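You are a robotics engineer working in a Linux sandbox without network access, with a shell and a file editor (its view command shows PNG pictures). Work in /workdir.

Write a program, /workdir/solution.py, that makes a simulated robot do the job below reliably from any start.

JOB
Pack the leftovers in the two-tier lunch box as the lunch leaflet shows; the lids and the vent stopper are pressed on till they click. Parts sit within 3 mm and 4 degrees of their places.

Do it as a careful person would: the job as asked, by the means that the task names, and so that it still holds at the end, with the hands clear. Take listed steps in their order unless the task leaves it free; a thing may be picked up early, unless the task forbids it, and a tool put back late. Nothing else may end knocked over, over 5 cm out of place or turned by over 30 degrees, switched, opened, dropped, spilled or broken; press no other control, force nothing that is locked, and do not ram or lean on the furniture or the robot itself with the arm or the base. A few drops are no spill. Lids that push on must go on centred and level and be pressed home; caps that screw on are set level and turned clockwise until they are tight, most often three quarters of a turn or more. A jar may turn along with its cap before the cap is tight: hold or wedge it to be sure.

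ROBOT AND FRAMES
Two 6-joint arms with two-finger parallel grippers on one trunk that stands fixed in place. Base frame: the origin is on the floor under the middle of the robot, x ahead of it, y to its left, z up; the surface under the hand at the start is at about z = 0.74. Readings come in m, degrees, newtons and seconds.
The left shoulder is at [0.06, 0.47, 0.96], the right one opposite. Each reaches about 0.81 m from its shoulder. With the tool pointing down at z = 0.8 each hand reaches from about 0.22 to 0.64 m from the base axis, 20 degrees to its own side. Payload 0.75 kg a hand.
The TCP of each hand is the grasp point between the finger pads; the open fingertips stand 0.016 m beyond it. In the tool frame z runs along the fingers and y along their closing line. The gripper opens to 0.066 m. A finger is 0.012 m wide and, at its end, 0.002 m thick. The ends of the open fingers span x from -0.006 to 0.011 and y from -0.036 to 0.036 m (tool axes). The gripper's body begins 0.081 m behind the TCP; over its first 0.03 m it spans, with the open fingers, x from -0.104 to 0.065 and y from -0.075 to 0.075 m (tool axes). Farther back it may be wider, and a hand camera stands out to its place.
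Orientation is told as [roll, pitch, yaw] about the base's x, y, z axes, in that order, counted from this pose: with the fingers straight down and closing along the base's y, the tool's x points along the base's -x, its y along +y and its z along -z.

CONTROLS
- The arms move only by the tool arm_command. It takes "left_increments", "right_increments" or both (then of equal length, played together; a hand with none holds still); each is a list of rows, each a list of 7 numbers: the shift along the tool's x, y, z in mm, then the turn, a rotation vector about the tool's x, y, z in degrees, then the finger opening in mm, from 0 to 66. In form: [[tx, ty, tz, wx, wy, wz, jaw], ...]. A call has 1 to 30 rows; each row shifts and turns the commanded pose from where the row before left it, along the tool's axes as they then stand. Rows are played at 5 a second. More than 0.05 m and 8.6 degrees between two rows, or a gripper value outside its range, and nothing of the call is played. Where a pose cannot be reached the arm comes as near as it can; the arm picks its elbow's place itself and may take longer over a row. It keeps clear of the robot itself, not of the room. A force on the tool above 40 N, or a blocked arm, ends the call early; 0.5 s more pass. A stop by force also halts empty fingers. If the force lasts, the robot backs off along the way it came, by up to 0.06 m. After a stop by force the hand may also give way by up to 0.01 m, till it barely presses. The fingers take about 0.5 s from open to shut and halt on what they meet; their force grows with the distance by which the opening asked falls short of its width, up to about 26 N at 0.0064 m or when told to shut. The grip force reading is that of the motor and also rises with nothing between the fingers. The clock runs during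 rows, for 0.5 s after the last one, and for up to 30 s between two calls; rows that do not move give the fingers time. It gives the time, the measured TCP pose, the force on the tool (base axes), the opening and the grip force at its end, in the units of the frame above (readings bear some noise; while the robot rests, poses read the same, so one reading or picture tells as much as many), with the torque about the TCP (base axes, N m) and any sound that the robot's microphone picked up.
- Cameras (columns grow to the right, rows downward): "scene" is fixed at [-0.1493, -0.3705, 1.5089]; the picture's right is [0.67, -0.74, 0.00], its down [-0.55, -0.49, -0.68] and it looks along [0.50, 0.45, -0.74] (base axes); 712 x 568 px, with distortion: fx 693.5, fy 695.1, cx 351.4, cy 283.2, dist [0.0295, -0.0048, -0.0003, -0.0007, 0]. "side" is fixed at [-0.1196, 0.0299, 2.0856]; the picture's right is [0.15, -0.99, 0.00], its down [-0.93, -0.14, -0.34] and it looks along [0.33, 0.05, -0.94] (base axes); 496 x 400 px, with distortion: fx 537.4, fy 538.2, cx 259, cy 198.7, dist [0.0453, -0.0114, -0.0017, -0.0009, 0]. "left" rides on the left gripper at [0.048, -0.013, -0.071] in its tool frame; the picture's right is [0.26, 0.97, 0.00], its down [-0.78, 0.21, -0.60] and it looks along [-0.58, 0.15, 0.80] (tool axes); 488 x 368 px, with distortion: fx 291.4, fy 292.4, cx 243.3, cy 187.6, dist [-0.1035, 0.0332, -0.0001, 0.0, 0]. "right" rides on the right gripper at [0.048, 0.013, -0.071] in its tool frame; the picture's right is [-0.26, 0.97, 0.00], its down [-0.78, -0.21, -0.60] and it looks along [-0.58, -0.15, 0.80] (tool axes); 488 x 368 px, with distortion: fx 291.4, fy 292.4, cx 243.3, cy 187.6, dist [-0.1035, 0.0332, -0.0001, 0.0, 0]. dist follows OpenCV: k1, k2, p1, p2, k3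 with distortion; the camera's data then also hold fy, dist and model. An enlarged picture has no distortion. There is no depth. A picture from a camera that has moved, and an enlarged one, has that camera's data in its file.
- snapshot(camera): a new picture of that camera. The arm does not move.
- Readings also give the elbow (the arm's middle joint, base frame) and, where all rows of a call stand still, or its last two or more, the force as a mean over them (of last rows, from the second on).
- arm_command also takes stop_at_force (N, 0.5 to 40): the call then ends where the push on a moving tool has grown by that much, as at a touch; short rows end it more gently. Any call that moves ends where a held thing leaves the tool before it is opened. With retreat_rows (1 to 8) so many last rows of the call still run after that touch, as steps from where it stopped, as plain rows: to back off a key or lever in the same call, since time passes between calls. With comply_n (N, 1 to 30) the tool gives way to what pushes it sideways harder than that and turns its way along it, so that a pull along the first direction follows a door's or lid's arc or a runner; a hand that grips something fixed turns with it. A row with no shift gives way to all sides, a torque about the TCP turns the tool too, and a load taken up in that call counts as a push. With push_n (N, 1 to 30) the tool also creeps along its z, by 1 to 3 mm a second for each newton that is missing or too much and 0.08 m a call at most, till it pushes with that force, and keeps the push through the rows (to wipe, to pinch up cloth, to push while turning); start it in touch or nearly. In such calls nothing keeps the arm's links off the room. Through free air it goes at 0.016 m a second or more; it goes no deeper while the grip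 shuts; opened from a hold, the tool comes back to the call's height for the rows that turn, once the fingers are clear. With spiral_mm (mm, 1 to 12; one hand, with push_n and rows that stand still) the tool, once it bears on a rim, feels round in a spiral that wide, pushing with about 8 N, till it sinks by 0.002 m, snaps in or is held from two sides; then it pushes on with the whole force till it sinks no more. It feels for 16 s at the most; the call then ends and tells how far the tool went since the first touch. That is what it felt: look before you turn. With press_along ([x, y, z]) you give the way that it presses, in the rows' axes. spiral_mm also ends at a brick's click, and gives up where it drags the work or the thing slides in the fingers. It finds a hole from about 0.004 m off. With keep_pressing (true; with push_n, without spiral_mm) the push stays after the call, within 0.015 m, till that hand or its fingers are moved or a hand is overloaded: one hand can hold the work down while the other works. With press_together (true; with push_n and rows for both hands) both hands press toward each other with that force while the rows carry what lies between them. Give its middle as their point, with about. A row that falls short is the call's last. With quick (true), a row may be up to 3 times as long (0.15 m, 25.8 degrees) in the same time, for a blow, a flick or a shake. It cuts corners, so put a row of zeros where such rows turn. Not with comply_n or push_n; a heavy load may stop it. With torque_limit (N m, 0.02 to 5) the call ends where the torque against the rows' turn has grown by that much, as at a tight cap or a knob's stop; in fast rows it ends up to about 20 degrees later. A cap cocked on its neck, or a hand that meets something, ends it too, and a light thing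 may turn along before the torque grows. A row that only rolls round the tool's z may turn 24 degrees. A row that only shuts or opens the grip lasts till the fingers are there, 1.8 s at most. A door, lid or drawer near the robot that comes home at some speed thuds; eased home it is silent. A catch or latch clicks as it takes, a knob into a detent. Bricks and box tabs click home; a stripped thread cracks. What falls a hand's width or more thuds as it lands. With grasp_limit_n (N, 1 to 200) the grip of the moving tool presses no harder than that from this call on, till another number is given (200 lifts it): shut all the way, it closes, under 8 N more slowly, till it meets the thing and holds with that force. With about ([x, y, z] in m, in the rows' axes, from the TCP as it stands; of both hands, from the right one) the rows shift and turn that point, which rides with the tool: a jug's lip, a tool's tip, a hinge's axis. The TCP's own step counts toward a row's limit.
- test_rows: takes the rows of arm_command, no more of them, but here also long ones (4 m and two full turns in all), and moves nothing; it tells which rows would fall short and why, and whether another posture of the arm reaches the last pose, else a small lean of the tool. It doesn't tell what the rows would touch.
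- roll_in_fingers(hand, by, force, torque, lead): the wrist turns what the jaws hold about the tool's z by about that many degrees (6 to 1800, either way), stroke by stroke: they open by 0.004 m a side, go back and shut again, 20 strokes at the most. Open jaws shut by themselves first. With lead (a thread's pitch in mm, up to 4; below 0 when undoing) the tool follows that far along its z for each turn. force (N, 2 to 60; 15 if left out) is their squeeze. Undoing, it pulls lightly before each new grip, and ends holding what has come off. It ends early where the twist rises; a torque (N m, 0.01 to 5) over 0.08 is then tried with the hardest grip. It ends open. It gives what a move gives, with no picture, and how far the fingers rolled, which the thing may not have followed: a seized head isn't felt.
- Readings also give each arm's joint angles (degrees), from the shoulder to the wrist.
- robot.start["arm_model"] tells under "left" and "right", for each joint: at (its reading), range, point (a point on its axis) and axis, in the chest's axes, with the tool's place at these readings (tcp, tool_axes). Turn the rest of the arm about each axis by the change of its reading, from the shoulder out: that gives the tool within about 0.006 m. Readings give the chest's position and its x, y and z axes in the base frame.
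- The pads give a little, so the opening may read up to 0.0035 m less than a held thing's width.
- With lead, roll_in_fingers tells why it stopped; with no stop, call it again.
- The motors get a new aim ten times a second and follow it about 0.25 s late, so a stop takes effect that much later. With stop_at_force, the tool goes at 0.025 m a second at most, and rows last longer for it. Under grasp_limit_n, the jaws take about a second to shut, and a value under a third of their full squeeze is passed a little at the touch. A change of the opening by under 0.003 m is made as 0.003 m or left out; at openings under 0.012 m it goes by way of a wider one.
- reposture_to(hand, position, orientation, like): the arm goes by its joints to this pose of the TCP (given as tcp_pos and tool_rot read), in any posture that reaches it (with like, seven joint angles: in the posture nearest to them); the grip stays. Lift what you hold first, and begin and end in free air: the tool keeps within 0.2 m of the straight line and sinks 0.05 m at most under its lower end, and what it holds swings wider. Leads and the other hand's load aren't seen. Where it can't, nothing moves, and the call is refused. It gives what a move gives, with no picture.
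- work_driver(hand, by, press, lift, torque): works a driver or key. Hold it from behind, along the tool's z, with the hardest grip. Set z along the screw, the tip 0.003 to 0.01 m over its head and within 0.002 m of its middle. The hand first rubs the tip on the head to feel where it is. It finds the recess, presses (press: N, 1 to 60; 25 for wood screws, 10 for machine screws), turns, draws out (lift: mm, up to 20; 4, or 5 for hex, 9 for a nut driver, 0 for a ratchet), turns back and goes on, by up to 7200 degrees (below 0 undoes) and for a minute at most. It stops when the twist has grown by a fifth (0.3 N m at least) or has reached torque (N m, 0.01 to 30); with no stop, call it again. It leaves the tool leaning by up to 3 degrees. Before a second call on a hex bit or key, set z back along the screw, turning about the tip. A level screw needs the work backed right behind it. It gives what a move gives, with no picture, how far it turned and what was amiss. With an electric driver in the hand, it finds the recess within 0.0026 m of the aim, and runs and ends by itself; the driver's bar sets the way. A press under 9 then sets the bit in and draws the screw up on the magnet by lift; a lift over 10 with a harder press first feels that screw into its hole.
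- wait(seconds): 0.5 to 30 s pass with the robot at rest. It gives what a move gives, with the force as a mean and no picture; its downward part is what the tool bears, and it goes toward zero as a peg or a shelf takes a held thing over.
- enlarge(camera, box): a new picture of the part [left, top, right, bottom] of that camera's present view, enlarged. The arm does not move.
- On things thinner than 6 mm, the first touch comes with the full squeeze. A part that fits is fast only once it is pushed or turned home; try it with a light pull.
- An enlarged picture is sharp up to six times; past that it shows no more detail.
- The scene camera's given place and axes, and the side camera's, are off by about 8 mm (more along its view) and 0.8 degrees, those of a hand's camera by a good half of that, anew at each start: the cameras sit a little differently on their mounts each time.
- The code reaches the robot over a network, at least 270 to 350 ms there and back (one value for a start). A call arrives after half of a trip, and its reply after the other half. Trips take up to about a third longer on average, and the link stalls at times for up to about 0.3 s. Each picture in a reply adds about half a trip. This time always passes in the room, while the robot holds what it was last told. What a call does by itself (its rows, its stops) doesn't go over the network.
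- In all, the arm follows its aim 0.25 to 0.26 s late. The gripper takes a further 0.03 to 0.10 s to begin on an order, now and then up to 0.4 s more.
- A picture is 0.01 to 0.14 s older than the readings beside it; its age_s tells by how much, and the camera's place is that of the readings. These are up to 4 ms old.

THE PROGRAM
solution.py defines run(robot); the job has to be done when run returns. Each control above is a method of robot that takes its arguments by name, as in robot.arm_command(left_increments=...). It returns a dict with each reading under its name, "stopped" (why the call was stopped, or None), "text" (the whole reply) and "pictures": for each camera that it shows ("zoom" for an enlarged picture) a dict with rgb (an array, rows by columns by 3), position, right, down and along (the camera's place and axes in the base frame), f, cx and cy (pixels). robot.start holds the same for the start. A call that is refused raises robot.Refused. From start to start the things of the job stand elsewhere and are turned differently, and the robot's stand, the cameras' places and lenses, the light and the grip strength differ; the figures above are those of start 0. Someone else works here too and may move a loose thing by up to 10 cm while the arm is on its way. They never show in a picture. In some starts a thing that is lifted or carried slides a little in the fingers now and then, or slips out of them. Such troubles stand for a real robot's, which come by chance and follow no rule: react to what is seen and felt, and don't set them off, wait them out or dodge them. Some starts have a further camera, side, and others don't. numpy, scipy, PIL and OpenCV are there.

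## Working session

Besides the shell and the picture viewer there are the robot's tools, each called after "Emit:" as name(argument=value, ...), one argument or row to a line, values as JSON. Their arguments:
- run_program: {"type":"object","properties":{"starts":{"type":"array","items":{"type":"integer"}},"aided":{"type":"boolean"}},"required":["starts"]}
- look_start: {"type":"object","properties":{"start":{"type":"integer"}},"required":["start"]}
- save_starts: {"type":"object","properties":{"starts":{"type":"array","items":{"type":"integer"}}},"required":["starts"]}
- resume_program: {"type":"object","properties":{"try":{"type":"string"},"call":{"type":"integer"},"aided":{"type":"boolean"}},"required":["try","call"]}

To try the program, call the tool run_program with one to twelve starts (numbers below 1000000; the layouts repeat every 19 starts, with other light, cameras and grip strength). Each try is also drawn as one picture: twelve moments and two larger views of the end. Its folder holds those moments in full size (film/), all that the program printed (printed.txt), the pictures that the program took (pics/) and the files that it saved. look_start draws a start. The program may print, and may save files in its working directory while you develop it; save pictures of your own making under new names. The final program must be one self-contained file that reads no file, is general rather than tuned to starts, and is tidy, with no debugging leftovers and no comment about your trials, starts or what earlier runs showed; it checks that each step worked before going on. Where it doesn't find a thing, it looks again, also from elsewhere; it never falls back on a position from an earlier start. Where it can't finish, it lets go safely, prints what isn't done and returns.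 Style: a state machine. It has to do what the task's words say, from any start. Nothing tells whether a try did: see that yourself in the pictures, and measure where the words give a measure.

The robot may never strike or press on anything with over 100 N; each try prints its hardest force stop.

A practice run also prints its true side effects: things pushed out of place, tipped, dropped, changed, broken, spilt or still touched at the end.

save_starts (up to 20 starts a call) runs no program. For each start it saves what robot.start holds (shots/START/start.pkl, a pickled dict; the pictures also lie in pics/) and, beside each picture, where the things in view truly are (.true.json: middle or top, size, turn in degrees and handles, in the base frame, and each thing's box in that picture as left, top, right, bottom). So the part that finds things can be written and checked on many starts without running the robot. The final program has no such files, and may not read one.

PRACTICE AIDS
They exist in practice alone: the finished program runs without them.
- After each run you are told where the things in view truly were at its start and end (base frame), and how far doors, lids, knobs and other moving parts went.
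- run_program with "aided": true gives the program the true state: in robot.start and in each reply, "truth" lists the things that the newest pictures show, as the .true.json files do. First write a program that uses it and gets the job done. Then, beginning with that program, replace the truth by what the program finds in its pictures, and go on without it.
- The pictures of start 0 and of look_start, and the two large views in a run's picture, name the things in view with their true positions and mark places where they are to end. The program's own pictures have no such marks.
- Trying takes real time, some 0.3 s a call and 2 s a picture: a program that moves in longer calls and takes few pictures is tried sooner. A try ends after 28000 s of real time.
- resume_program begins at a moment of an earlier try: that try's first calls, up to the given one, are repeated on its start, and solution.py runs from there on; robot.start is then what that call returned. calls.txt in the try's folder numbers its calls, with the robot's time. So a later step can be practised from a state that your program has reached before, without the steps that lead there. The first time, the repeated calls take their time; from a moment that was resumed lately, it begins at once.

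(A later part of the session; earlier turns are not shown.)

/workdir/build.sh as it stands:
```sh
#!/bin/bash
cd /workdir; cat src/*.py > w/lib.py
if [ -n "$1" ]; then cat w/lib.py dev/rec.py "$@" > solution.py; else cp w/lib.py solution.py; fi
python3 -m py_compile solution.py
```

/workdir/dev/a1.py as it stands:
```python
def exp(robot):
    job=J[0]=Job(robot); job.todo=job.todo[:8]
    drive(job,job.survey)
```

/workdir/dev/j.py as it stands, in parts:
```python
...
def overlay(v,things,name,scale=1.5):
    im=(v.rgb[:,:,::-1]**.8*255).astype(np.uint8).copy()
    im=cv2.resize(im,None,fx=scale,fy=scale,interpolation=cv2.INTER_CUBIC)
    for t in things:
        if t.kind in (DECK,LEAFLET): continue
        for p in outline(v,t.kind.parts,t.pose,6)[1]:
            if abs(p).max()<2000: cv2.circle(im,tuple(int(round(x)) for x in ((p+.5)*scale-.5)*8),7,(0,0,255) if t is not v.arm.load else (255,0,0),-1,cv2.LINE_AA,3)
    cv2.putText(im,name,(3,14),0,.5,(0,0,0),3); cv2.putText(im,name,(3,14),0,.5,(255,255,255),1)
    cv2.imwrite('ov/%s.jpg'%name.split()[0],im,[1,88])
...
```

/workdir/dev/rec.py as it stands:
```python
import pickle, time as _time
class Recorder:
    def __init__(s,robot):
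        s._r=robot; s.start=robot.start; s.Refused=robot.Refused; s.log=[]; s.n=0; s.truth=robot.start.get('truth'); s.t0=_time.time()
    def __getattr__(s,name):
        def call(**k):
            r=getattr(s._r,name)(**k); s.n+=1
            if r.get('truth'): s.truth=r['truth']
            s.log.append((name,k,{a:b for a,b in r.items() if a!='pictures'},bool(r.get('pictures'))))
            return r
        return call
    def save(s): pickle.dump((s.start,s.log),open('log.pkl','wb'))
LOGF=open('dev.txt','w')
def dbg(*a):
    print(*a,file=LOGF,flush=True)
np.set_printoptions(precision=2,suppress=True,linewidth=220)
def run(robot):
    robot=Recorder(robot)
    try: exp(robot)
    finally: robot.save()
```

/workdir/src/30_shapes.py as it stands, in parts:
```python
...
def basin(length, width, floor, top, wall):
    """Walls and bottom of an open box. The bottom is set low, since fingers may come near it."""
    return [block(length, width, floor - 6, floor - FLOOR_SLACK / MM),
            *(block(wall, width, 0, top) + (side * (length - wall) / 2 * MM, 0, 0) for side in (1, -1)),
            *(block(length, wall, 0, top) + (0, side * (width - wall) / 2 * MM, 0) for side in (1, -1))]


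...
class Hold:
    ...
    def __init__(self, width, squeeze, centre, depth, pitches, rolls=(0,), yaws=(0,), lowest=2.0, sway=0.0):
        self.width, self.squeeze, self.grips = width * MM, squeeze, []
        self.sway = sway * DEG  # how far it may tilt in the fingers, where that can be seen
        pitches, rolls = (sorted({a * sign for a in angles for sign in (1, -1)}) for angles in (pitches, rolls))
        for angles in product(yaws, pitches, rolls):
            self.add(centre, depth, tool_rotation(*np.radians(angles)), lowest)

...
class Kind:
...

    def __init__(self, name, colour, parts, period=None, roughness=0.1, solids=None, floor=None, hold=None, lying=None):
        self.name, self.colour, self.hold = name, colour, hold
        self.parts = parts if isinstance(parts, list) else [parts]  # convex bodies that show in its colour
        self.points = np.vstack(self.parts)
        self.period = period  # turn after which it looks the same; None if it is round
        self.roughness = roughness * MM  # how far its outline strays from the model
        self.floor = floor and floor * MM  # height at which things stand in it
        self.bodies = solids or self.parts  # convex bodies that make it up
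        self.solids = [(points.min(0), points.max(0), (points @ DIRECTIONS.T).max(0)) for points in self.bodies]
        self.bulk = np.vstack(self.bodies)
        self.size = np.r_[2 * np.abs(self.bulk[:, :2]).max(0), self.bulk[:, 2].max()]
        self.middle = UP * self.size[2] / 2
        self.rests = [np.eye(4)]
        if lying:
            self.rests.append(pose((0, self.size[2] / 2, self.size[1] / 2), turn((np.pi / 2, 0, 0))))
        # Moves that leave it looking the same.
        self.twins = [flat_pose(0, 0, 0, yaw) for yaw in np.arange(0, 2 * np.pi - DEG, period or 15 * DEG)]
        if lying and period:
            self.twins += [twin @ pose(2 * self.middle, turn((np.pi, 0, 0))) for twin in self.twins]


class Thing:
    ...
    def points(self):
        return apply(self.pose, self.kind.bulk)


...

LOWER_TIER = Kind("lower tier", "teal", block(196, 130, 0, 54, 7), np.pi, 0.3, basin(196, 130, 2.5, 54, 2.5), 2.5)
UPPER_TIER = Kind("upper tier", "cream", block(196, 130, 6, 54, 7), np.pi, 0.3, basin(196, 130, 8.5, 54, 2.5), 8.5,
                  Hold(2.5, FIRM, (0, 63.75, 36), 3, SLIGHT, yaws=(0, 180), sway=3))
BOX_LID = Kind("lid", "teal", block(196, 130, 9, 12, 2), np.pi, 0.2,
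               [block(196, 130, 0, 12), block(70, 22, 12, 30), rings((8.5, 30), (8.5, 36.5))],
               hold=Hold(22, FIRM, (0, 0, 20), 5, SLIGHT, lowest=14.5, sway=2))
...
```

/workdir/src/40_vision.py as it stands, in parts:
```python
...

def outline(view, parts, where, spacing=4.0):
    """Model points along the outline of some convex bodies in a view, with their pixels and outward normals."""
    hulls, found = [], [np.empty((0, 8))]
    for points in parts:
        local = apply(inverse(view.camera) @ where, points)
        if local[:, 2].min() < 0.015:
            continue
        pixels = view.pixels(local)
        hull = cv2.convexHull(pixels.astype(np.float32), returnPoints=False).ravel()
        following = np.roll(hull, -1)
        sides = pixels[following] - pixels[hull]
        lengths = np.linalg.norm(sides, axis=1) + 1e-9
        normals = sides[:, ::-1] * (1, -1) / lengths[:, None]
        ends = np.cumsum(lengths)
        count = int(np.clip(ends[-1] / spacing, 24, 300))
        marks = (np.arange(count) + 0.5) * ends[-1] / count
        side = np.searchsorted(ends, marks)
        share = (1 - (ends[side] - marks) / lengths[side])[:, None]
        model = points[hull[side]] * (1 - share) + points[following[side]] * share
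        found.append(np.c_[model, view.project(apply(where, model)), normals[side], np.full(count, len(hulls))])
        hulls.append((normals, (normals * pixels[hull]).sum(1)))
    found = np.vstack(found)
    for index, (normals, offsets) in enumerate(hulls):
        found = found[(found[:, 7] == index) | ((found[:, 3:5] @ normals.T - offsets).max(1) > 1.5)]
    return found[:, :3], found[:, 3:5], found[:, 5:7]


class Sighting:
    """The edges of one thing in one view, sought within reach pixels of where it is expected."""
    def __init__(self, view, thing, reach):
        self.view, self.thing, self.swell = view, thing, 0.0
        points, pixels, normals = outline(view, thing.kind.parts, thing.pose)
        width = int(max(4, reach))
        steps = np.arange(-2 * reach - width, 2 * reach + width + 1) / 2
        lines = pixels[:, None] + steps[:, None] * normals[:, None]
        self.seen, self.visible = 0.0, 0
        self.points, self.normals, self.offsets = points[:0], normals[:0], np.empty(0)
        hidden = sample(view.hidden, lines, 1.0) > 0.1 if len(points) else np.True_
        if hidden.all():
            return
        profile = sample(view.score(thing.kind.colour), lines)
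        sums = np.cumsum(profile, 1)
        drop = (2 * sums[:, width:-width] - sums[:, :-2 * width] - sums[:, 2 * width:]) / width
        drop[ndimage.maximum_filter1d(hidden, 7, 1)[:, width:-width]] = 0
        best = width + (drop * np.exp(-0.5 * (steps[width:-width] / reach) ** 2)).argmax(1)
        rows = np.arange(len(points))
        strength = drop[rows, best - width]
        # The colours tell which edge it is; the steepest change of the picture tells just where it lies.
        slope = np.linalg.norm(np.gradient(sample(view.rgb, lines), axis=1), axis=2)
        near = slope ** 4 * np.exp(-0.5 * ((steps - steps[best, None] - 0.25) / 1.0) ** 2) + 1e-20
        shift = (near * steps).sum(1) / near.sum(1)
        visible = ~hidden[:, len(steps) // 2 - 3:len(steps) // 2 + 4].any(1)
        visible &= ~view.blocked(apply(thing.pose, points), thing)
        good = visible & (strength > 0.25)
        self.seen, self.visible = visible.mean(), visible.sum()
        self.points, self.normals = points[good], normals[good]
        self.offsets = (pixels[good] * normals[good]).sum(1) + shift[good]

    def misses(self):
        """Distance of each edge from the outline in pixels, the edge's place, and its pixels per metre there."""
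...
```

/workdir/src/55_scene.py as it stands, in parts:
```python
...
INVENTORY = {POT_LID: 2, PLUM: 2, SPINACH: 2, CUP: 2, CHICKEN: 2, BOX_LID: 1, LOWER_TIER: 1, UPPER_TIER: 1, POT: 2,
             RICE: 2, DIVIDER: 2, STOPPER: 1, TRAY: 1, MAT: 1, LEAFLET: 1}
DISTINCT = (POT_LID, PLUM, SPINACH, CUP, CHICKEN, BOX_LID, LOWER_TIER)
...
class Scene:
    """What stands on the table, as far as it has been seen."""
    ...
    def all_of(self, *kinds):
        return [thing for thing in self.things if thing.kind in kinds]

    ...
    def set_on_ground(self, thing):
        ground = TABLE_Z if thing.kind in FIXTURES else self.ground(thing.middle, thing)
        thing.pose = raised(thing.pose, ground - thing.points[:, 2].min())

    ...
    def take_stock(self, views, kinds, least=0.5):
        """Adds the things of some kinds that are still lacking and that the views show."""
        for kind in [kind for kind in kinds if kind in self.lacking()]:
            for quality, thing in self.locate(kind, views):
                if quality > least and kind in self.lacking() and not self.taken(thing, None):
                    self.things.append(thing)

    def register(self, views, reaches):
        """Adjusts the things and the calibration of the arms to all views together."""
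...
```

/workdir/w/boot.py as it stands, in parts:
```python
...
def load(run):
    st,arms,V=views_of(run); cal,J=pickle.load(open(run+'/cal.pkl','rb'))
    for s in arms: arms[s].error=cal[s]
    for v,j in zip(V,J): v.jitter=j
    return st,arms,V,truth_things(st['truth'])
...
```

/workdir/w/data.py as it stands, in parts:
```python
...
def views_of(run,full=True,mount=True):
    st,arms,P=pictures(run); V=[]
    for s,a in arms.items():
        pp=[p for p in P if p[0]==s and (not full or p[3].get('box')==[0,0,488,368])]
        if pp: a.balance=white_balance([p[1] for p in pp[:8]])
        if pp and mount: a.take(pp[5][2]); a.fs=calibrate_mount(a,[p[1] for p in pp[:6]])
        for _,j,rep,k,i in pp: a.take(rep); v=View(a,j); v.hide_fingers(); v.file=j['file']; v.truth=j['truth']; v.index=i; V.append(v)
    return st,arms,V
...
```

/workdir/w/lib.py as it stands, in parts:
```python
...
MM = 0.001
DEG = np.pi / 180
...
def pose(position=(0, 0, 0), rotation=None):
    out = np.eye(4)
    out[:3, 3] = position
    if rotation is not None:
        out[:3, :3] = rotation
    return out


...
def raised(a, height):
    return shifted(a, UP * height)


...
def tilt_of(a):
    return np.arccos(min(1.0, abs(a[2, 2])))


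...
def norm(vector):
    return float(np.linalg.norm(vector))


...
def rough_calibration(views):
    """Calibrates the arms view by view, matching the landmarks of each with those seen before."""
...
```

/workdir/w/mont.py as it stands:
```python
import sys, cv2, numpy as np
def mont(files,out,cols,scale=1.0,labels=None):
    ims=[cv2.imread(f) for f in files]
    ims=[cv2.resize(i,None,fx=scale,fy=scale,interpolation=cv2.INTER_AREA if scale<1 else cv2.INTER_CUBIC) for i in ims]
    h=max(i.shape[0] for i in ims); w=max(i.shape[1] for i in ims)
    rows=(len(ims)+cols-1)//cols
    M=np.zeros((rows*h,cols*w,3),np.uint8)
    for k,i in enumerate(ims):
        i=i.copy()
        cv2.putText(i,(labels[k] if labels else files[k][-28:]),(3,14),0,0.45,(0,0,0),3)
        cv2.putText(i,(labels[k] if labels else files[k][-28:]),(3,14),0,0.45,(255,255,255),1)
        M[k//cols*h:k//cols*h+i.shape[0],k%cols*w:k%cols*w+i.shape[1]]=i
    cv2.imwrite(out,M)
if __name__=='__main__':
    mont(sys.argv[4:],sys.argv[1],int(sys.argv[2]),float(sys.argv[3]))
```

Emit:
run_program(
  starts=[7],
  aided=true,
)

```text
start 7: the program crashed; ended at 484 s after 266 calls; force stops 0; side effects: none; picture: runs/016_start7/film.png
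truly, at the start (base frame, m): lower lunch box tier middle [0.43, 0.223, 0.767], turned -94.0 degrees; upper lunch box tier middle [0.476, 0.47, 0.771], turned -90.0 degrees; divider middle [0.32, 0.613, 0.762], turned -90.0 degrees; leftover chicken piece middle [0.283, 0.045, 0.755], turned -95.0 degrees; leftover spinach clump middle [0.356, 0.062, 0.752], turned -90.0 degrees; rice ball middle [0.356, -0.072, 0.76], turned -90.0 degrees; sauce pot middle [0.434, 0.062, 0.757], turned -90.0 degrees; fluted cup middle [0.513, 0.06, 0.755], turned -90.0 degrees; small plum middle [0.513, -0.084, 0.759], turned -90.0 degrees; divider middle [0.466, 0.624, 0.762], turned -106.0 degrees; leftover chicken piece middle [0.283, -0.06, 0.755], turned -85.0 degrees; leftover spinach clump middle [0.384, 0.015, 0.752], turned -8.0 degrees; rice ball middle [0.334, -0.146, 0.76], turned -157.0 degrees; sauce pot middle [0.434, -0.006, 0.757], turned -90.0 degrees; fluted cup middle [0.513, -0.014, 0.755], turned -90.0 degrees; small plum middle [0.513, -0.146, 0.759], turned -90.0 degrees
truly, at the end (base frame, m): lower lunch box tier middle [0.426, 0.222, 0.767], turned -94.0 degrees; upper lunch box tier middle [0.476, 0.47, 0.771], turned -90.0 degrees; divider middle [0.32, 0.613, 0.762], turned -90.0 degrees; leftover chicken piece middle [0.46, 0.272, 0.755], turned -93.0 degrees; leftover spinach clump middle [0.462, 0.272, 0.774], turned -63.0 degrees; rice ball middle [0.356, -0.072, 0.76], turned -90.0 degrees; sauce pot middle [0.434, 0.062, 0.757], turned -90.0 degrees; fluted cup middle [0.513, 0.06, 0.755], turned -90.0 degrees; small plum middle [0.513, -0.084, 0.759], turned -90.0 degrees; divider middle [0.426, 0.222, 0.762], turned -94.0 degrees;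 leftover chicken piece middle [0.4, 0.276, 0.755], turned -92.0 degrees; leftover spinach clump middle [0.4, 0.277, 0.774], turned -88.0 degrees; rice ball middle [0.334, -0.146, 0.76], turned -157.0 degrees; sauce pot middle [0.434, -0.006, 0.757], turned -90.0 degrees; fluted cup middle [0.513, -0.014, 0.755], turned -90.0 degrees; small plum middle [0.513, -0.146, 0.759], turned -90.0 degrees
Traceback (most recent call last):
  File "solution.py", line 1512, in run
    try: exp(robot)
         ~~~^^^^^^^
  File "solution.py", line 1577, in exp
    drive(job,job.survey)
    ~~~~~^^^^^^^^^^^^^^^^
  File "solution.py", line 1569, in drive
    nxt=state()
  File "solution.py", line 1433, in approach
    raise GiveUp("lost")
<run_path>.GiveUp: lost
```

```bash
cd /workdir; cut -c1-200 runs/016_start7/dev.txt
```

```text
> survey divider call 0 t=0
> choose divider call 36 t=93
> plan divider call 36 t=93
  leg left last cost 0.0 pick [  0.    0.  -17.2] place [0.41 0.22 0.78] [ 0.   -0.   -4.16] open 17 cpu 0.0
> preview divider call 36 t=93
  look 39 cal (0.2 0.2 -0.0|-0.0 0.0 -0.1) lid:42/42 low:28/125 upp:52/54 sau:31/31 sau:15/15
  look 41 cal (0.3 0.1 0.3|-0.0 0.0 -0.0) lid:40/40 low:38/132 upp:36/39 sau:37/37
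> approach divider call 41 t=115
  look 43 cal (-0.6 0.8 1.0|0.2 0.0 -0.1) upp:74/94 div:62/85
  confirm divider True q0.73 seen1.00 [474.44 623.96 741.8 ]
  look 45 cal (-1.1 5.0 1.7|0.7 -0.1 0.1) upp:49/90 div:77/93
  confirm divider True q0.81 seen1.99 [474.54 629.87 740.83]
> grasp divider call 45 t=121
  settle 47 (0.4 0.5 0.3|-0.0 -0.1 -0.2) F [ 1.5  0.3 -0.2]
  settle 51 (-0.3 0.2 -0.3|-0.0 0.1 0.1) F [ 1.1  0.5 -1.4]
  gap 2.0 30.8
> carry divider call 53 t=136
  load q0.90 seen0.41 (-3.4 0.8 -2.6|-0.8 0.7 -0.0) gap 2.0
  look 55 cal (0.5 0.4 0.3|-0.1 0.1 0.0) flu:17/17 lid:43/43 low:38/112 upp:55/56 sau:30/30 sau:15/15
  load q0.81 seen0.41 (-3.4 1.0 -2.3|-1.0 0.8 -0.1) gap 2.0
  look 57 cal (0.5 0.4 0.3|-0.1 0.2 0.1) lid:42/42 low:47/103 upp:41/44 sau:36/36
> set_down divider call 57 t=145
  settle 58 (0.0 0.1 0.6|-0.2 0.0 0.1) F [ 2.  -1.7  0.8]
  settle 61 (0.8 0.2 0.2|-0.0 0.0 0.1) F [ 0.   0.1 -1.8]
  down (-1.5 0.3 -0.7|0.3 0.2 0.1) F [-3.9  2.8 -0.5]
> release divider call 62 t=159
> check divider call 65 t=166
  look 66 cal (2.3 1.6 0.7|-0.1 -0.1 0.2) lid:42/42 low:76/138 upp:36/41 sau:34/34 div:63/88
  look 68 cal (2.6 1.7 0.6|-0.1 -0.1 -0.1) flu:19/21 lid:40/42 low:52/121 upp:56/59 sau:28/28 sau:24/25 div:44/76
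  confirm divider True q0.77 seen1.79 [435.16 220.64 740.81]
  RESULT divider [-0.66 -0.18 -0.54] yaw 89.3 TRUE [0. 0. 4.] yaw 0 tilt 0
> choose chicken piece call 68 t=169
> plan chicken piece call 68 t=169
  leg left last cost 3.1 pick [ 14.     0.   -95.34] place [0.47 0.27 0.77] [ 14.     0.   -94.16] open 54 cpu 0.2
> preview chicken piece call 69 t=170
  look 71 cal (2.7 0.2 0.3|0.0 -0.3 -0.5) pot:24/24 pot:19/19 plu:24/24 plu:24/24 spi:24/24 flu:24/24 flu:24/24 low:51/93 sau:24/24 sau:24/24 ric:20/24 ric:23/24 ven:15/15 div:69/90
  look 73 cal (2.5 -0.7 0.2|0.1 -0.3 -0.5) pot:24/24 pot:15/17 plu:21/24 plu:22/24 spi:24/24 flu:24/24 flu:25/25 low:36/108 sau:22/24 sau:23/24 ric:19/25 ric:19/21 ven:25/25 div:60/79
> approach chicken piece call 73 t=177
  look 75 cal (0.1 0.0 0.6|0.0 -0.1 -0.1) pot:24/24 pot:24/24 plu:16/16 spi:23/24 spi:21/24 flu:23/26 flu:27/32 chi:34/35 chi:37/37 sau:26/26 sau:24/24 ric:24/24 ric:21/24 ven:21/21
  confirm chicken piece True q1.00 seen0.74 [286.58  43.43 741.12]
  look 77 cal (0.2 0.0 0.4|-0.0 -0.0 -0.1) pot:24/24 pot:21/21 spi:24/25 spi:28/30 flu:28/29 flu:35/37 chi:39/39 chi:48/48 sau:30/30 sau:24/24 ric:27/27 ric:23/24 ven:20/20
  confirm chicken piece True q1.00 seen1.58 [286.6   43.54 741.17]
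> grasp chicken piece call 77 t=183
  settle 80 (0.8 0.0 -0.1|-0.1 -0.0 -0.0) F [ 0.9 -2.  -0.7]
  settle 84 (-0.3 -0.0 0.7|-0.1 0.1 0.2) F [-0.2  2.6 -0.7]
  gap 38.3 4.4
> carry chicken piece call 86 t=207
  load q0.70 seen0.82 (-0.1 0.3 -0.3|-0.0 -0.0 -0.1) gap 38.3
  look 88 cal (2.4 -0.5 0.6|0.2 -0.3 -0.4) pot:24/24 pot:19/19 plu:23/24 plu:24/24 flu:18/18 low:36/37 sau:19/19 div:53/62
  load q0.82 seen0.82 (0.1 0.7 -0.3|-0.0 -0.0 -0.4) gap 38.3
  look 90 cal (2.5 -0.9 0.5|0.1 -0.3 -0.4) pot:24/24 pot:14/17 plu:23/24 plu:22/24 flu:24/24 flu:14/14 low:33/40 sau:16/18 sau:22/24 div:50/56
> set_down chicken piece call 90 t=216
  settle 95 (0.1 -0.4 0.3|-0.1 -0.1 -0.1) F [ 1.3 -0.2 -0.8]
  settle 96 (-0.1 0.2 0.2|0.0 0.1 -0.0) F [-1.2  0.4 -0.5]
  down (0.0 -0.8 -0.1|-0.1 -0.1 0.1) F [ 0.6 -0.4 -0.1]
> release chicken piece call 97 t=234
> check chicken piece call 100 t=240
  look 101 cal (2.8 -1.1 0.5|0.1 -0.2 -0.4) pot:24/24 pot:17/19 plu:21/24 plu:22/24 spi:24/24 flu:24/24 flu:24/24 low:58/102 sau:24/24 sau:24/24 ric:22/24 ric:21/22 ven:24/24 div:73/92 chi:36/44
  look 103 cal (2.7 -1.3 0.9|0.2 -0.3 -0.4) pot:24/24 pot:20/20 plu:24/24 plu:24/24 spi:24/24 flu:23/24 flu:24/24 low:70/90 sau:24/24 sau:24/24 ric:24/24 ric:23/24 ven:13/13 div:68/87 chi:30/34
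  confirm chicken piece True q0.99 seen1.41 [469.38 267.66 743.35]
  RESULT chicken piece [-50.04  30.54   2.  ] yaw -0.3 TRUE [-52.25  30.43   4.  ] yaw 1 tilt 0
> choose chicken piece call 103 t=244
> plan chicken piece call 103 t=244
  leg left last cost 4.1 pick [-17.   -10.   -86.03] place [0.41 0.27 0.77] [-17.   -10.   -94.16] open 54 cpu 4.5
> preview chicken piece call 167 t=268
  look 169 cal (2.0 -1.0 -0.9|0.3 -0.4 -0.4) pot:24/24 pot:19/19 plu:23/24 plu:24/24 spi:24/24 spi:23/24 flu:17/17 chi:23/24 low:82/110 sau:24/24 sau:24/24 ric:18/24 ric:24/24 ven:8/18 div:38/83 chi:3
  look 171 cal (2.1 -0.4 0.1|0.3 -0.4 -0.4) pot:24/24 pot:14/17 plu:22/24 plu:21/23 spi:24/24 spi:20/20 flu:24/24 chi:24/24 low:94/120 sau:24/24 sau:24/24 ric:18/24 ric:19/20 ven:17/22 div:45/92 chi:3
> approach chicken piece call 171 t=274
  look 173 cal (0.8 0.0 -0.8|-0.0 -0.4 -0.4) pot:29/29 pot:39/39 plu:24/24 spi:13/13 chi:45/45 ric:35/35 ric:24/27 ven:24/24
  confirm chicken piece True q0.98 seen0.92 [287.06 -61.13 740.11]
  look 175 cal (0.6 -0.0 -0.3|-0.0 -0.3 -0.3) pot:21/21 pot:37/37 chi:43/43 ric:42/42 ric:24/32 ven:24/24
  confirm chicken piece True q1.00 seen1.64 [286.73 -61.35 740.16]
> grasp chicken piece call 175 t=281
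  settle 178 (-0.0 0.1 -1.7|0.2 0.1 0.1) F [ 5.2 -8.5 -1.2]
  settle 184 (-0.1 -1.0 1.7|-0.4 0.0 0.1) F [ 4.6 -7.6  4.7]
  gap 38.0 4.9
> carry chicken piece call 186 t=308
  load q0.92 seen0.82 (0.1 -0.4 1.0|-0.0 -0.0 1.6) gap 38.0
  look 188 cal (2.1 -0.2 0.5|0.3 -0.4 -0.3) pot:24/24 pot:19/19 low:45/56 sau:23/23 ric:11/19 ric:24/24 ven:18/18 div:29/48 chi:34/52
  load q0.90 seen0.84 (0.2 -0.5 1.0|-0.0 -0.0 2.5) gap 38.0
  look 190 cal (2.3 0.6 0.7|0.3 -0.4 -0.3) pot:24/24 pot:14/17 plu:21/23 spi:19/19 low:48/58 sau:24/24 sau:24/24 ric:17/24 ric:21/21 ven:19/23 div:31/47 chi:37/68
> set_down chicken piece call 190 t=318
  settle 193 (0.1 -0.5 -0.1|-0.0 -0.1 0.0) F [ 3.6 -1.9  0.4]
  settle 195 (-0.7 -0.0 -0.7|0.0 0.2 -0.1) F [ 1.3 -1.5 -1.3]
  down (0.3 -0.2 -0.1|0.0 -0.1 -0.1) F [ 0.6 -0.4  0. ]
> release chicken piece call 196 t=334
> check chicken piece call 199 t=341
  look 200 cal (2.1 0.5 1.2|0.4 -0.4 -0.3) pot:24/24 pot:16/18 plu:22/24 plu:23/24 spi:24/24 spi:22/24 flu:24/24 flu:14/14 low:98/127 sau:24/24 sau:24/24 ric:16/24 ric:22/22 ven:21/22 div:42/88 chi:37
  look 202 cal (1.9 0.2 1.1|0.3 -0.4 -0.2) pot:24/24 pot:19/19 plu:23/24 plu:23/24 spi:24/24 spi:24/24 flu:24/24 low:91/109 sau:24/24 sau:24/24 ric:15/24 ric:22/24 ven:18/18 div:35/80 chi:44/54 chi:31
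  confirm chicken piece True q1.00 seen1.44 [409.38 273.38 742.75]
  RESULT chicken piece [-51.39 -29.72   1.4 ] yaw 3.4 TRUE [-52.05 -29.7    4.  ] yaw 2 tilt 0
> choose spinach clump call 202 t=344
> plan spinach clump call 202 t=344
  leg left last cost 0.3 pick [  0.     0.   -53.51] place [0.47 0.27 0.78] [  0.    -0.   -19.16] open 47 cpu 1.2
> preview spinach clump call 202 t=346
  look 204 cal (1.8 0.7 1.4|-0.0 -0.5 -0.1) flu:18/18 low:94/97 upp:66/68 sau:25/30 div:16/51 chi:35/46
  look 206 cal (2.2 0.6 1.8|-0.0 -0.5 -0.1) low:100/103 upp:70/71 div:55/63 chi:38/54
> approach spinach clump call 206 t=353
  look 208 cal (1.6 -0.5 -0.1|-0.1 -0.4 -0.4) pot:24/24 pot:26/26 plu:24/24 plu:24/24 spi:24/24 spi:27/27 flu:24/25 flu:22/22 low:6/71 sau:25/25 sau:24/24 ric:13/18 div:22/37
  confirm spinach clump True q1.00 seen1.00 [362.43  59.78 740.86]
  look 210 cal (1.7 -0.1 0.2|-0.0 -0.4 -0.4) pot:23/27 pot:27/29 plu:24/24 plu:24/24 spi:26/26 spi:30/31 flu:24/27 flu:15/15 low:12/67 sau:28/28 sau:24/24 ric:11/14 div:6/30
  confirm spinach clump True q0.98 seen2.00 [362.38  60.15 740.93]
> grasp spinach clump call 210 t=359
  settle 212 (-0.1 0.5 0.3|0.1 0.3 -0.1) F [-3.8  5.1 -0.1]
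  settle 213 (0.4 0.3 0.6|0.1 0.1 -0.0) F [-1.4  1.4 -1.6]
  gap 30.7 3.8
> carry spinach clump call 215 t=373
  load q0.55 seen0.70 (1.0 0.1 0.9|-0.0 0.0 0.0) gap 30.7
  look 217 cal (2.3 0.6 1.5|-0.0 -0.5 -0.3) flu:21/21 low:95/99 upp:67/69 sau:31/32 div:23/55 chi:38/46
  load q0.57 seen0.71 (1.5 0.2 1.2|0.0 0.0 0.0) gap 30.7
  look 219 cal (2.5 0.5 2.2|-0.1 -0.5 -0.2) low:105/106 upp:71/71 div:45/61 chi:37/54
> set_down spinach clump call 219 t=381
  settle 220 (-0.0 0.2 0.6|0.0 -0.1 -0.1) F [-2.  -0.3 -1. ]
  settle 221 (-0.3 0.0 -0.7|0.1 -0.1 0.2) F [ 0.5 -0.2 -0.4]
  down (-0.2 -0.2 -0.0|0.1 -0.1 0.2) F [-0.3  0.6  0.1]
> release spinach clump call 222 t=391
> check spinach clump call 225 t=399
  look 226 cal (2.3 0.6 2.2|-0.0 -0.4 -0.1) flu:14/14 low:109/110 upp:68/69 sau:17/17 div:37/56 chi:34/45 spi:27/31
  look 228 cal (2.2 1.1 2.3|-0.0 -0.5 -0.1) flu:21/21 low:90/90 upp:67/67 sau:21/26 div:22/49 chi:33/40 spi:22/26
  confirm spinach clump True q0.91 seen2.00 [471.04 269.76 766.04]
  RESULT spinach clump [-52.26  32.04  24.69] yaw 73.9 TRUE [-52.39  32.42  26.  ] yaw 31 tilt 0
> choose spinach clump call 228 t=403
> plan spinach clump call 228 t=403
  leg left last cost 0.4 pick [ -7.   0. -14.] place [0.41 0.27 0.79] [ -7.     0.   -94.16] open 47 cpu 1.0
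> preview spinach clump call 228 t=404
  look 230 cal (2.0 0.3 0.8|0.1 -0.5 -0.3) pot:24/24 pot:20/20 plu:24/24 plu:24/24 spi:24/24 flu:23/24 flu:23/24 low:121/140 sau:24/24 sau:23/24 ric:19/24 ric:21/24 ven:18/18 div:55/78 chi:37/40 chi:4
  look 232 cal (2.2 0.1 0.8|0.1 -0.5 -0.2) pot:24/24 pot:18/18 plu:23/24 plu:23/24 spi:24/24 flu:24/24 flu:25/25 low:127/150 sau:23/24 sau:24/24 ric:15/24 ric:24/24 ven:22/23 div:59/79 chi:43/47 chi:5
> approach spinach clump call 232 t=411
  look 234 cal (1.7 -0.4 0.8|-0.2 -0.5 -0.3) pot:25/25 pot:31/31 plu:24/24 plu:14/14 spi:26/26 flu:25/27 flu:27/28 low:48/95 sau:25/25 sau:24/25 ric:20/23 div:16/66 chi:7/13
  confirm spinach clump True q1.00 seen1.00 [389.99  11.6  740.72]
  look 236 cal (2.0 -0.0 1.0|-0.2 -0.4 -0.3) pot:16/16 pot:32/35 plu:24/24 spi:29/30 flu:27/31 flu:27/30 low:22/72 sau:30/30 sau:27/28 ric:28/30 ric:14/15 div:11/33
  confirm spinach clump True q1.00 seen2.00 [389.95  11.82 740.79]
> grasp spinach clump call 236 t=417
  settle 238 (0.3 -0.4 1.4|-0.1 -0.1 -0.2) F [ 0.8 -1.4 -1.4]
  settle 243 (1.0 -0.5 1.5|-0.1 -0.1 0.2) F [-1.4  2.3  0.9]
  gap 31.0 4.6
> carry spinach clump call 245 t=438
  load q0.77 seen0.72 (1.4 -0.0 1.8|0.0 -0.0 -0.0) gap 31.0
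  look 247 cal (2.0 0.3 0.7|0.1 -0.5 -0.2) pot:24/24 pot:20/20 plu:17/17 plu:24/24 low:74/81 sau:24/24 sau:22/24 ric:18/24 ric:21/24 ven:15/15 div:25/49 chi:37/40 chi:44/46 spi:26/27
  load q0.85 seen0.73 (1.1 -0.4 2.3|0.0 -0.0 -0.0) gap 31.0
  look 249 cal (2.2 0.0 1.0|0.2 -0.5 -0.2) pot:24/24 pot:18/18 plu:16/17 plu:23/24 low:92/111 sau:24/24 sau:24/24 ric:17/24 ric:24/24 ven:17/17 div:26/36 chi:44/48 chi:50/51 spi:32/32
> set_down spinach clump call 249 t=447
  settle 251 (-0.3 0.5 -0.2|0.2 0.1 0.1) F [-1.4  1.2 -1.2]
  settle 253 (-0.0 -0.3 -0.7|0.0 -0.0 -0.1) F [-0.3  0.3 -0.7]
  down (-1.6 0.7 -0.7|0.1 -0.0 0.1) F [-1.   0.3 -0.2]
> release spinach clump call 254 t=461
> check spinach clump call 257 t=468
  look 258 cal (2.2 -0.2 1.2|0.2 -0.5 -0.1) pot:24/24 pot:20/20 plu:23/24 plu:23/24 flu:24/24 flu:24/24 low:128/143 sau:24/24 sau:24/24 ric:15/24 ric:23/24 ven:20/20 div:60/81 chi:39/43 chi:39/51 spi:
  look 260 cal (1.9 -0.1 1.5|0.2 -0.5 -0.1) pot:24/24 pot:21/21 plu:24/24 plu:24/24 flu:24/24 flu:24/24 low:117/132 sau:24/24 sau:23/24 ric:22/24 ric:22/24 ven:18/18 div:56/73 chi:35/38 chi:32/43 spi:
  confirm spinach clump True q0.98 seen2.00 [408.72 275.55 765.97]
  RESULT spinach clump [-53.51 -30.53  24.62] yaw 4.2 TRUE [-53.05 -29.77  26.  ] yaw 6 tilt 0
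> choose rice ball call 260 t=472
> plan rice ball call 260 t=472
  leg left last cost 2.0 pick [  0.   -20.   -62.37] place [0.46 0.17 0.77] [  0.   -20.   -34.16] open 56 cpu 0.8
> preview rice ball call 260 t=473
  look 262 cal (1.8 0.8 3.1|0.1 -0.6 -0.3) pot:14/14 pot:24/24 plu:24/24 plu:18/18 flu:32/32 flu:35/35 low:17/17 sau:13/13
  look 264 cal (2.5 0.6 1.7|-0.1 -0.5 -0.3) pot:22/22 flu:15/15 flu:36/37 low:42/42 sau:18/19 sau:34/36
> approach rice ball call 264 t=480
  look 266 cal (1.5 -0.6 0.8|-0.2 -0.4 -0.2) pot:31/31 pot:24/24 plu:24/24 plu:24/24 flu:41/42 ric:15/15
  confirm rice ball False q0.00 seen0.00 [361.34 -75.46 740.11]
```

```bash
cd /workdir && cd runs/016_start7/ov && python3 /workdir/w/mont.py /workdir/w/a.png 2 1.0 0041.jpg 0045.jpg 0057.jpg 0066.jpg
```

```text
(no output)
```

View /workdir/w/a.png

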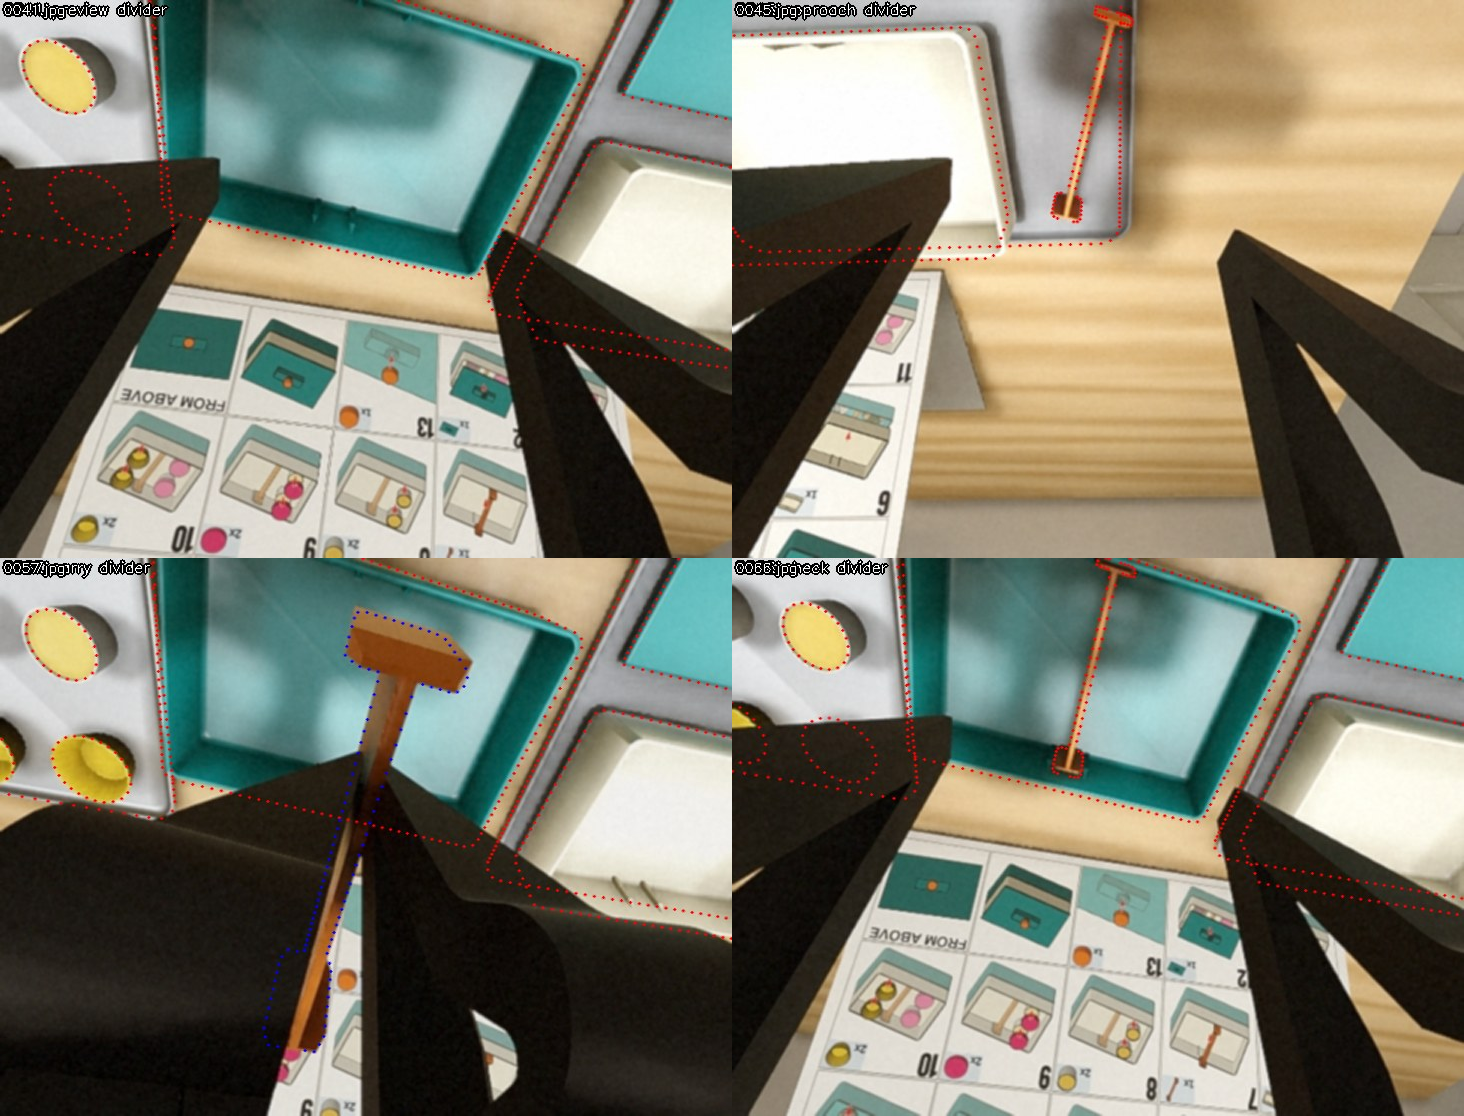

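```bash
cd /workdir && python3 - <<'E'
p='/workdir/src/30_shapes.py'; s=open(p).read()
s=s.replace('''    def __init__(self, name, colour, parts, period=None, roughness=0.1, solids=None, floor=None, hold=None, lying=None):
''','''    def __init__(self, name, colour, parts, period=None, roughness=0.1, solids=None, floor=None, hold=None,
                 lying=False, crest=-1):
''')
s=s.replace('''        self.floor = floor and''','''        self.crest = crest * MM  # height from which on its outline stands out from its shadow
        self.floor = floor and''')
s=s.replace('''basin(196, 130, 2.5, 54, 2.5), 2.5)''','''basin(196, 130, 3.5, 54, 2.5), 3.5,
                  crest=53)''')
s=s.replace('''yaws=(0, 180), sway=3))''','''yaws=(0, 180), sway=3), crest=53)''')
open(p,'w').write(s)
p='/workdir/src/40_vision.py'; s=open(p).read()
s=s.replace('''        points, pixels, normals = outline(view, thing.kind.parts, thing.pose)
''','''        points, pixels, normals = outline(view, thing.kind, thing.pose)
''')
s=s.replace('''def outline(view, parts, where, spacing=4.0):
    """Model points along the outline of some convex bodies in a view, with their pixels and outward normals."""''','''def outline(view, kind, where, spacing=4.0):
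    """Model points along the outline of a thing in a view, with their pixels and outward normals."""''')
s=s.replace("    for points in parts:\n        local","    for points in kind.parts:\n        local")
s=s.replace('''    return found[:, :3], found[:, 3:5], found[:, 5:7]''','''    found = found[found[:, 2] > kind.crest]
    return found[:, :3], found[:, 3:5], found[:, 5:7]''')
open(p,'w').write(s)
p='/workdir/src/55_scene.py'; s=open(p).read()
s=s.replace('''        thing.pose = raised(thing.pose, ground - thing.points[:, 2].min())''','''        lowest = thing.points[:, 2].min() if tilt_of(thing.pose) > 45 * DEG else thing.pose[2, 3]
        thing.pose = raised(thing.pose, ground - lowest)''')
open(p,'w').write(s)
E
sed -i 's/outline(v,t.kind.parts,/outline(v,t.kind,/' dev/j.py w/data.py; ./build.sh
python3 - <<'E'
import pickle
st,log=pickle.load(open('/workdir/runs/016_start7/log.pkl','rb'))
seen={}
for l in log:
    for t in l[2].get('truth') or []: seen[t['name'],tuple(t['foot_top_z'])]=t
for t in seen.values(): print(t['name'],t['centre'],t['size'],t['foot_top_z'],t['tilt'])
E
cat > w/t20.py <<'E'
from boot import *
run='runs/016_start7'
st,arms,V=views_of(run); S0=V[:8]+[v for v in V if v.arm.side=='right']; S0=[v for v in V if v.index<36]; S0.sort(key=lambda v:v.index)
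for a in arms.values(): a.balance=a.balance
rough_calibration(S0); sc=Scene()
for v in V: v.things=sc.things
sc.take_stock(S0,DISTINCT,0.4); sc.register(S0,(12,8,4)); sc.take_stock(S0,INVENTORY); sc.register(S0,(5,3,3))
for t in sc.things: print(t.kind.name[:8],'%.1f'%(t.pose[2,3]*1e3),end='; ')
print()
box=sc.all_of(LOWER_TIER)[0]
for v in S0+[v for v in V if v.index in (38,40)]:
    for t in sc.all_of(LOWER_TIER,UPPER_TIER,BOX_LID):
        s=Sighting(v,t,5)
        if len(s.points)<20: continue
        m,w,g=s.misses(); k=np.linalg.norm(g,axis=1)/1e3; P=s.points; o=''
        for nm,sel in (('+x',P[:,0]>.095),('-x',P[:,0]<-.095),('+y',P[:,1]>.062),('-y',P[:,1]<-.062)):
            if sel.sum()>5: o+=' %s %.1fpx=%.1fmm'%(nm,np.median(m[sel]),np.median(m[sel]/k[sel]))
        print(v.index,t.kind.name[:5],o)
E
python3 w/t20.py
```

```text
lower lunch box tier [0.426, 0.222, 0.767] [0.196, 0.13, 0.054] [0.74, 0.794] 0
upper lunch box tier [0.476, 0.47, 0.771] [0.196, 0.13, 0.054] [0.744, 0.798] 0
divider [0.426, 0.222, 0.762] [0.02, 0.123, 0.036] [0.744, 0.78] 0
leftover chicken piece [0.4, 0.276, 0.755] [0.07, 0.04, 0.022] [0.744, 0.766] 0
leftover spinach clump [0.384, 0.014, 0.752] [0.033, 0.033, 0.016] [0.744, 0.76] 0
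rice ball [0.334, -0.146, 0.76] [0.042, 0.042, 0.032] [0.744, 0.776] 0
sauce pot [0.434, -0.006, 0.757] [0.038, 0.038, 0.026] [0.744, 0.77] 0
fluted cup [0.513, -0.014, 0.755] [0.049, 0.047, 0.023] [0.744, 0.767] 0
small plum [0.513, -0.146, 0.759] [0.031, 0.031, 0.03] [0.744, 0.774] 0
divider [0.468, 0.626, 0.762] [0.02, 0.123, 0.036] [0.744, 0.781] 0
divider [0.47, 0.625, 0.921] [0.02, 0.123, 0.036] [0.903, 0.94] 0
divider [0.433, 0.225, 0.981] [0.02, 0.123, 0.036] [0.963, 0.999] 0
divider [0.428, 0.224, 0.924] [0.02, 0.123, 0.036] [0.905, 0.943] 1
divider [0.428, 0.223, 0.915] [0.02, 0.123, 0.036] [0.896, 0.935] 2
divider [0.426, 0.223, 0.765] [0.02, 0.123, 0.036] [0.746, 0.784] 1
divider [0.428, 0.222, 0.767] [0.02, 0.123, 0.036] [0.748, 0.786] 1
divider [0.426, 0.223, 0.764] [0.02, 0.123, 0.036] [0.745, 0.783] 1
leftover chicken piece [0.282, 0.046, 0.914] [0.07, 0.04, 0.022] [0.903, 0.925] 0
leftover chicken piece [0.462, 0.272, 0.968] [0.07, 0.04, 0.022] [0.957, 0.979] 0
leftover chicken piece [0.46, 0.274, 0.913] [0.07, 0.04, 0.022] [0.902, 0.924] 0
leftover chicken piece [0.461, 0.272, 0.905] [0.07, 0.04, 0.022] [0.894, 0.916] 0
leftover chicken piece [0.46, 0.274, 0.904] [0.07, 0.04, 0.022] [0.893, 0.915] 1
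leftover chicken piece [0.461, 0.272, 0.906] [0.07, 0.04, 0.022] [0.895, 0.917] 0
leftover chicken piece [0.46, 0.273, 0.757] [0.07, 0.04, 0.022] [0.746, 0.768] 0
leftover chicken piece [0.4, 0.277, 0.915] [0.07, 0.04, 0.022] [0.903, 0.926] 1
leftover chicken piece [0.4, 0.277, 0.97] [0.07, 0.04, 0.022] [0.958, 0.981] 0
leftover chicken piece [0.401, 0.276, 0.906] [0.07, 0.04, 0.022] [0.895, 0.918] 1
leftover chicken piece [0.4, 0.276, 0.907] [0.07, 0.04, 0.022] [0.896, 0.919] 1
leftover chicken piece [0.399, 0.276, 0.758] [0.07, 0.04, 0.022] [0.746, 0.77] 1
leftover chicken piece [0.4, 0.276, 0.756] [0.07, 0.04, 0.022] [0.745, 0.768] 1
leftover spinach clump [0.359, 0.063, 0.911] [0.033, 0.033, 0.016] [0.903, 0.919] 0
leftover spinach clump [0.463, 0.272, 0.988] [0.033, 0.033, 0.016] [0.98, 0.996] 1
leftover spinach clump [0.464, 0.272, 0.933] [0.033, 0.033, 0.016] [0.925, 0.942] 1
leftover spinach clump [0.463, 0.272, 0.925] [0.033, 0.033, 0.016] [0.917, 0.934] 1
leftover spinach clump [0.461, 0.272, 0.776] [0.033, 0.033, 0.016] [0.767, 0.784] 1
leftover spinach clump [0.462, 0.272, 0.774] [0.033, 0.033, 0.016] [0.766, 0.783] 1
leftover spinach clump [0.4, 0.277, 0.774] [0.033, 0.033, 0.016] [0.766, 0.782] 0
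leftover spinach clump [0.385, 0.014, 0.91] [0.033, 0.033, 0.016] [0.902, 0.918] 0
leftover spinach clump [0.402, 0.278, 0.99] [0.033, 0.033, 0.016] [0.982, 0.999] 1
leftover spinach clump [0.401, 0.277, 0.935] [0.033, 0.033, 0.016] [0.927, 0.944] 1
leftover spinach clump [0.401, 0.278, 0.927] [0.033, 0.033, 0.016] [0.919, 0.935] 1
leftover spinach clump [0.401, 0.278, 0.927] [0.033, 0.033, 0.016] [0.919, 0.936] 1
leftover spinach clump [0.401, 0.277, 0.779] [0.033, 0.033, 0.016] [0.77, 0.787] 1
leftover spinach clump [0.399, 0.278, 0.777] [0.033, 0.033, 0.016] [0.768, 0.785] 1
deck 0.0; pot lid 741.6; pot lid 741.2; plum 741.0; plum 740.7; spinach  740.8; spinach  740.9; fluted c 740.6; fluted c 741.3; chicken  740.4; chicken  741.2; lid 742.0; lower ti 739.1; upper ti 742.5; sauce po 741.1; sauce po 740.9; rice bal 740.3; rice bal 740.4; divider 742.2; divider 742.9; vent sto 741.1; tray 738.3; mat 739.8; leaflet 740.0; 
7 lid  -x 0.4px=0.6mm +y 0.6px=1.0mm
7 lower  +x 0.8px=1.1mm -y 0.6px=0.8mm
20 lower  +x 0.0px=0.0mm -y 0.7px=0.9mm
26 lid  +x -0.1px=-0.1mm -x -0.3px=-0.4mm +y -0.1px=-0.1mm -y 0.0px=0.1mm
26 lower  +x 1.0px=1.4mm -x 1.0px=1.3mm -y 1.0px=1.5mm
28 lid  -x 0.1px=0.1mm -y 1.1px=1.3mm
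28 lower  +x 0.5px=0.4mm -x 0.3px=0.4mm +y 1.0px=1.2mm -y 0.7px=0.7mm
30 lid  +x 0.3px=0.3mm -x 0.5px=0.7mm +y 0.5px=0.5mm -y 0.7px=1.0mm
30 upper  +x -0.2px=-0.2mm -x -0.4px=-0.5mm -y -0.3px=-0.5mm
32 lid  +x 0.2px=0.4mm -x 0.0px=0.1mm +y 0.1px=0.2mm -y 0.4px=0.4mm
32 lower  +x 0.8px=0.8mm +y 0.6px=0.6mm -y 0.6px=0.4mm
32 upper  +x -0.5px=-0.5mm
34 lid  +x 1.0px=0.8mm +y 1.0px=0.6mm -y 1.0px=0.8mm
34 lower  -x 1.4px=1.5mm -y 0.8px=1.0mm
34 upper  +x -0.3px=-0.2mm -x -0.2px=-0.3mm -y -0.1px=-0.1mm
38 lid  -x 0.6px=0.6mm -y 0.3px=0.3mm
38 lower  +x 0.8px=0.8mm -x 0.9px=0.7mm -y 0.9px=0.9mm
40 lid  -x 1.0px=0.8mm -y 0.2px=0.2mm
40 lower  +x 0.7px=0.5mm -x 0.5px=0.3mm -y 0.7px=0.7mm
```

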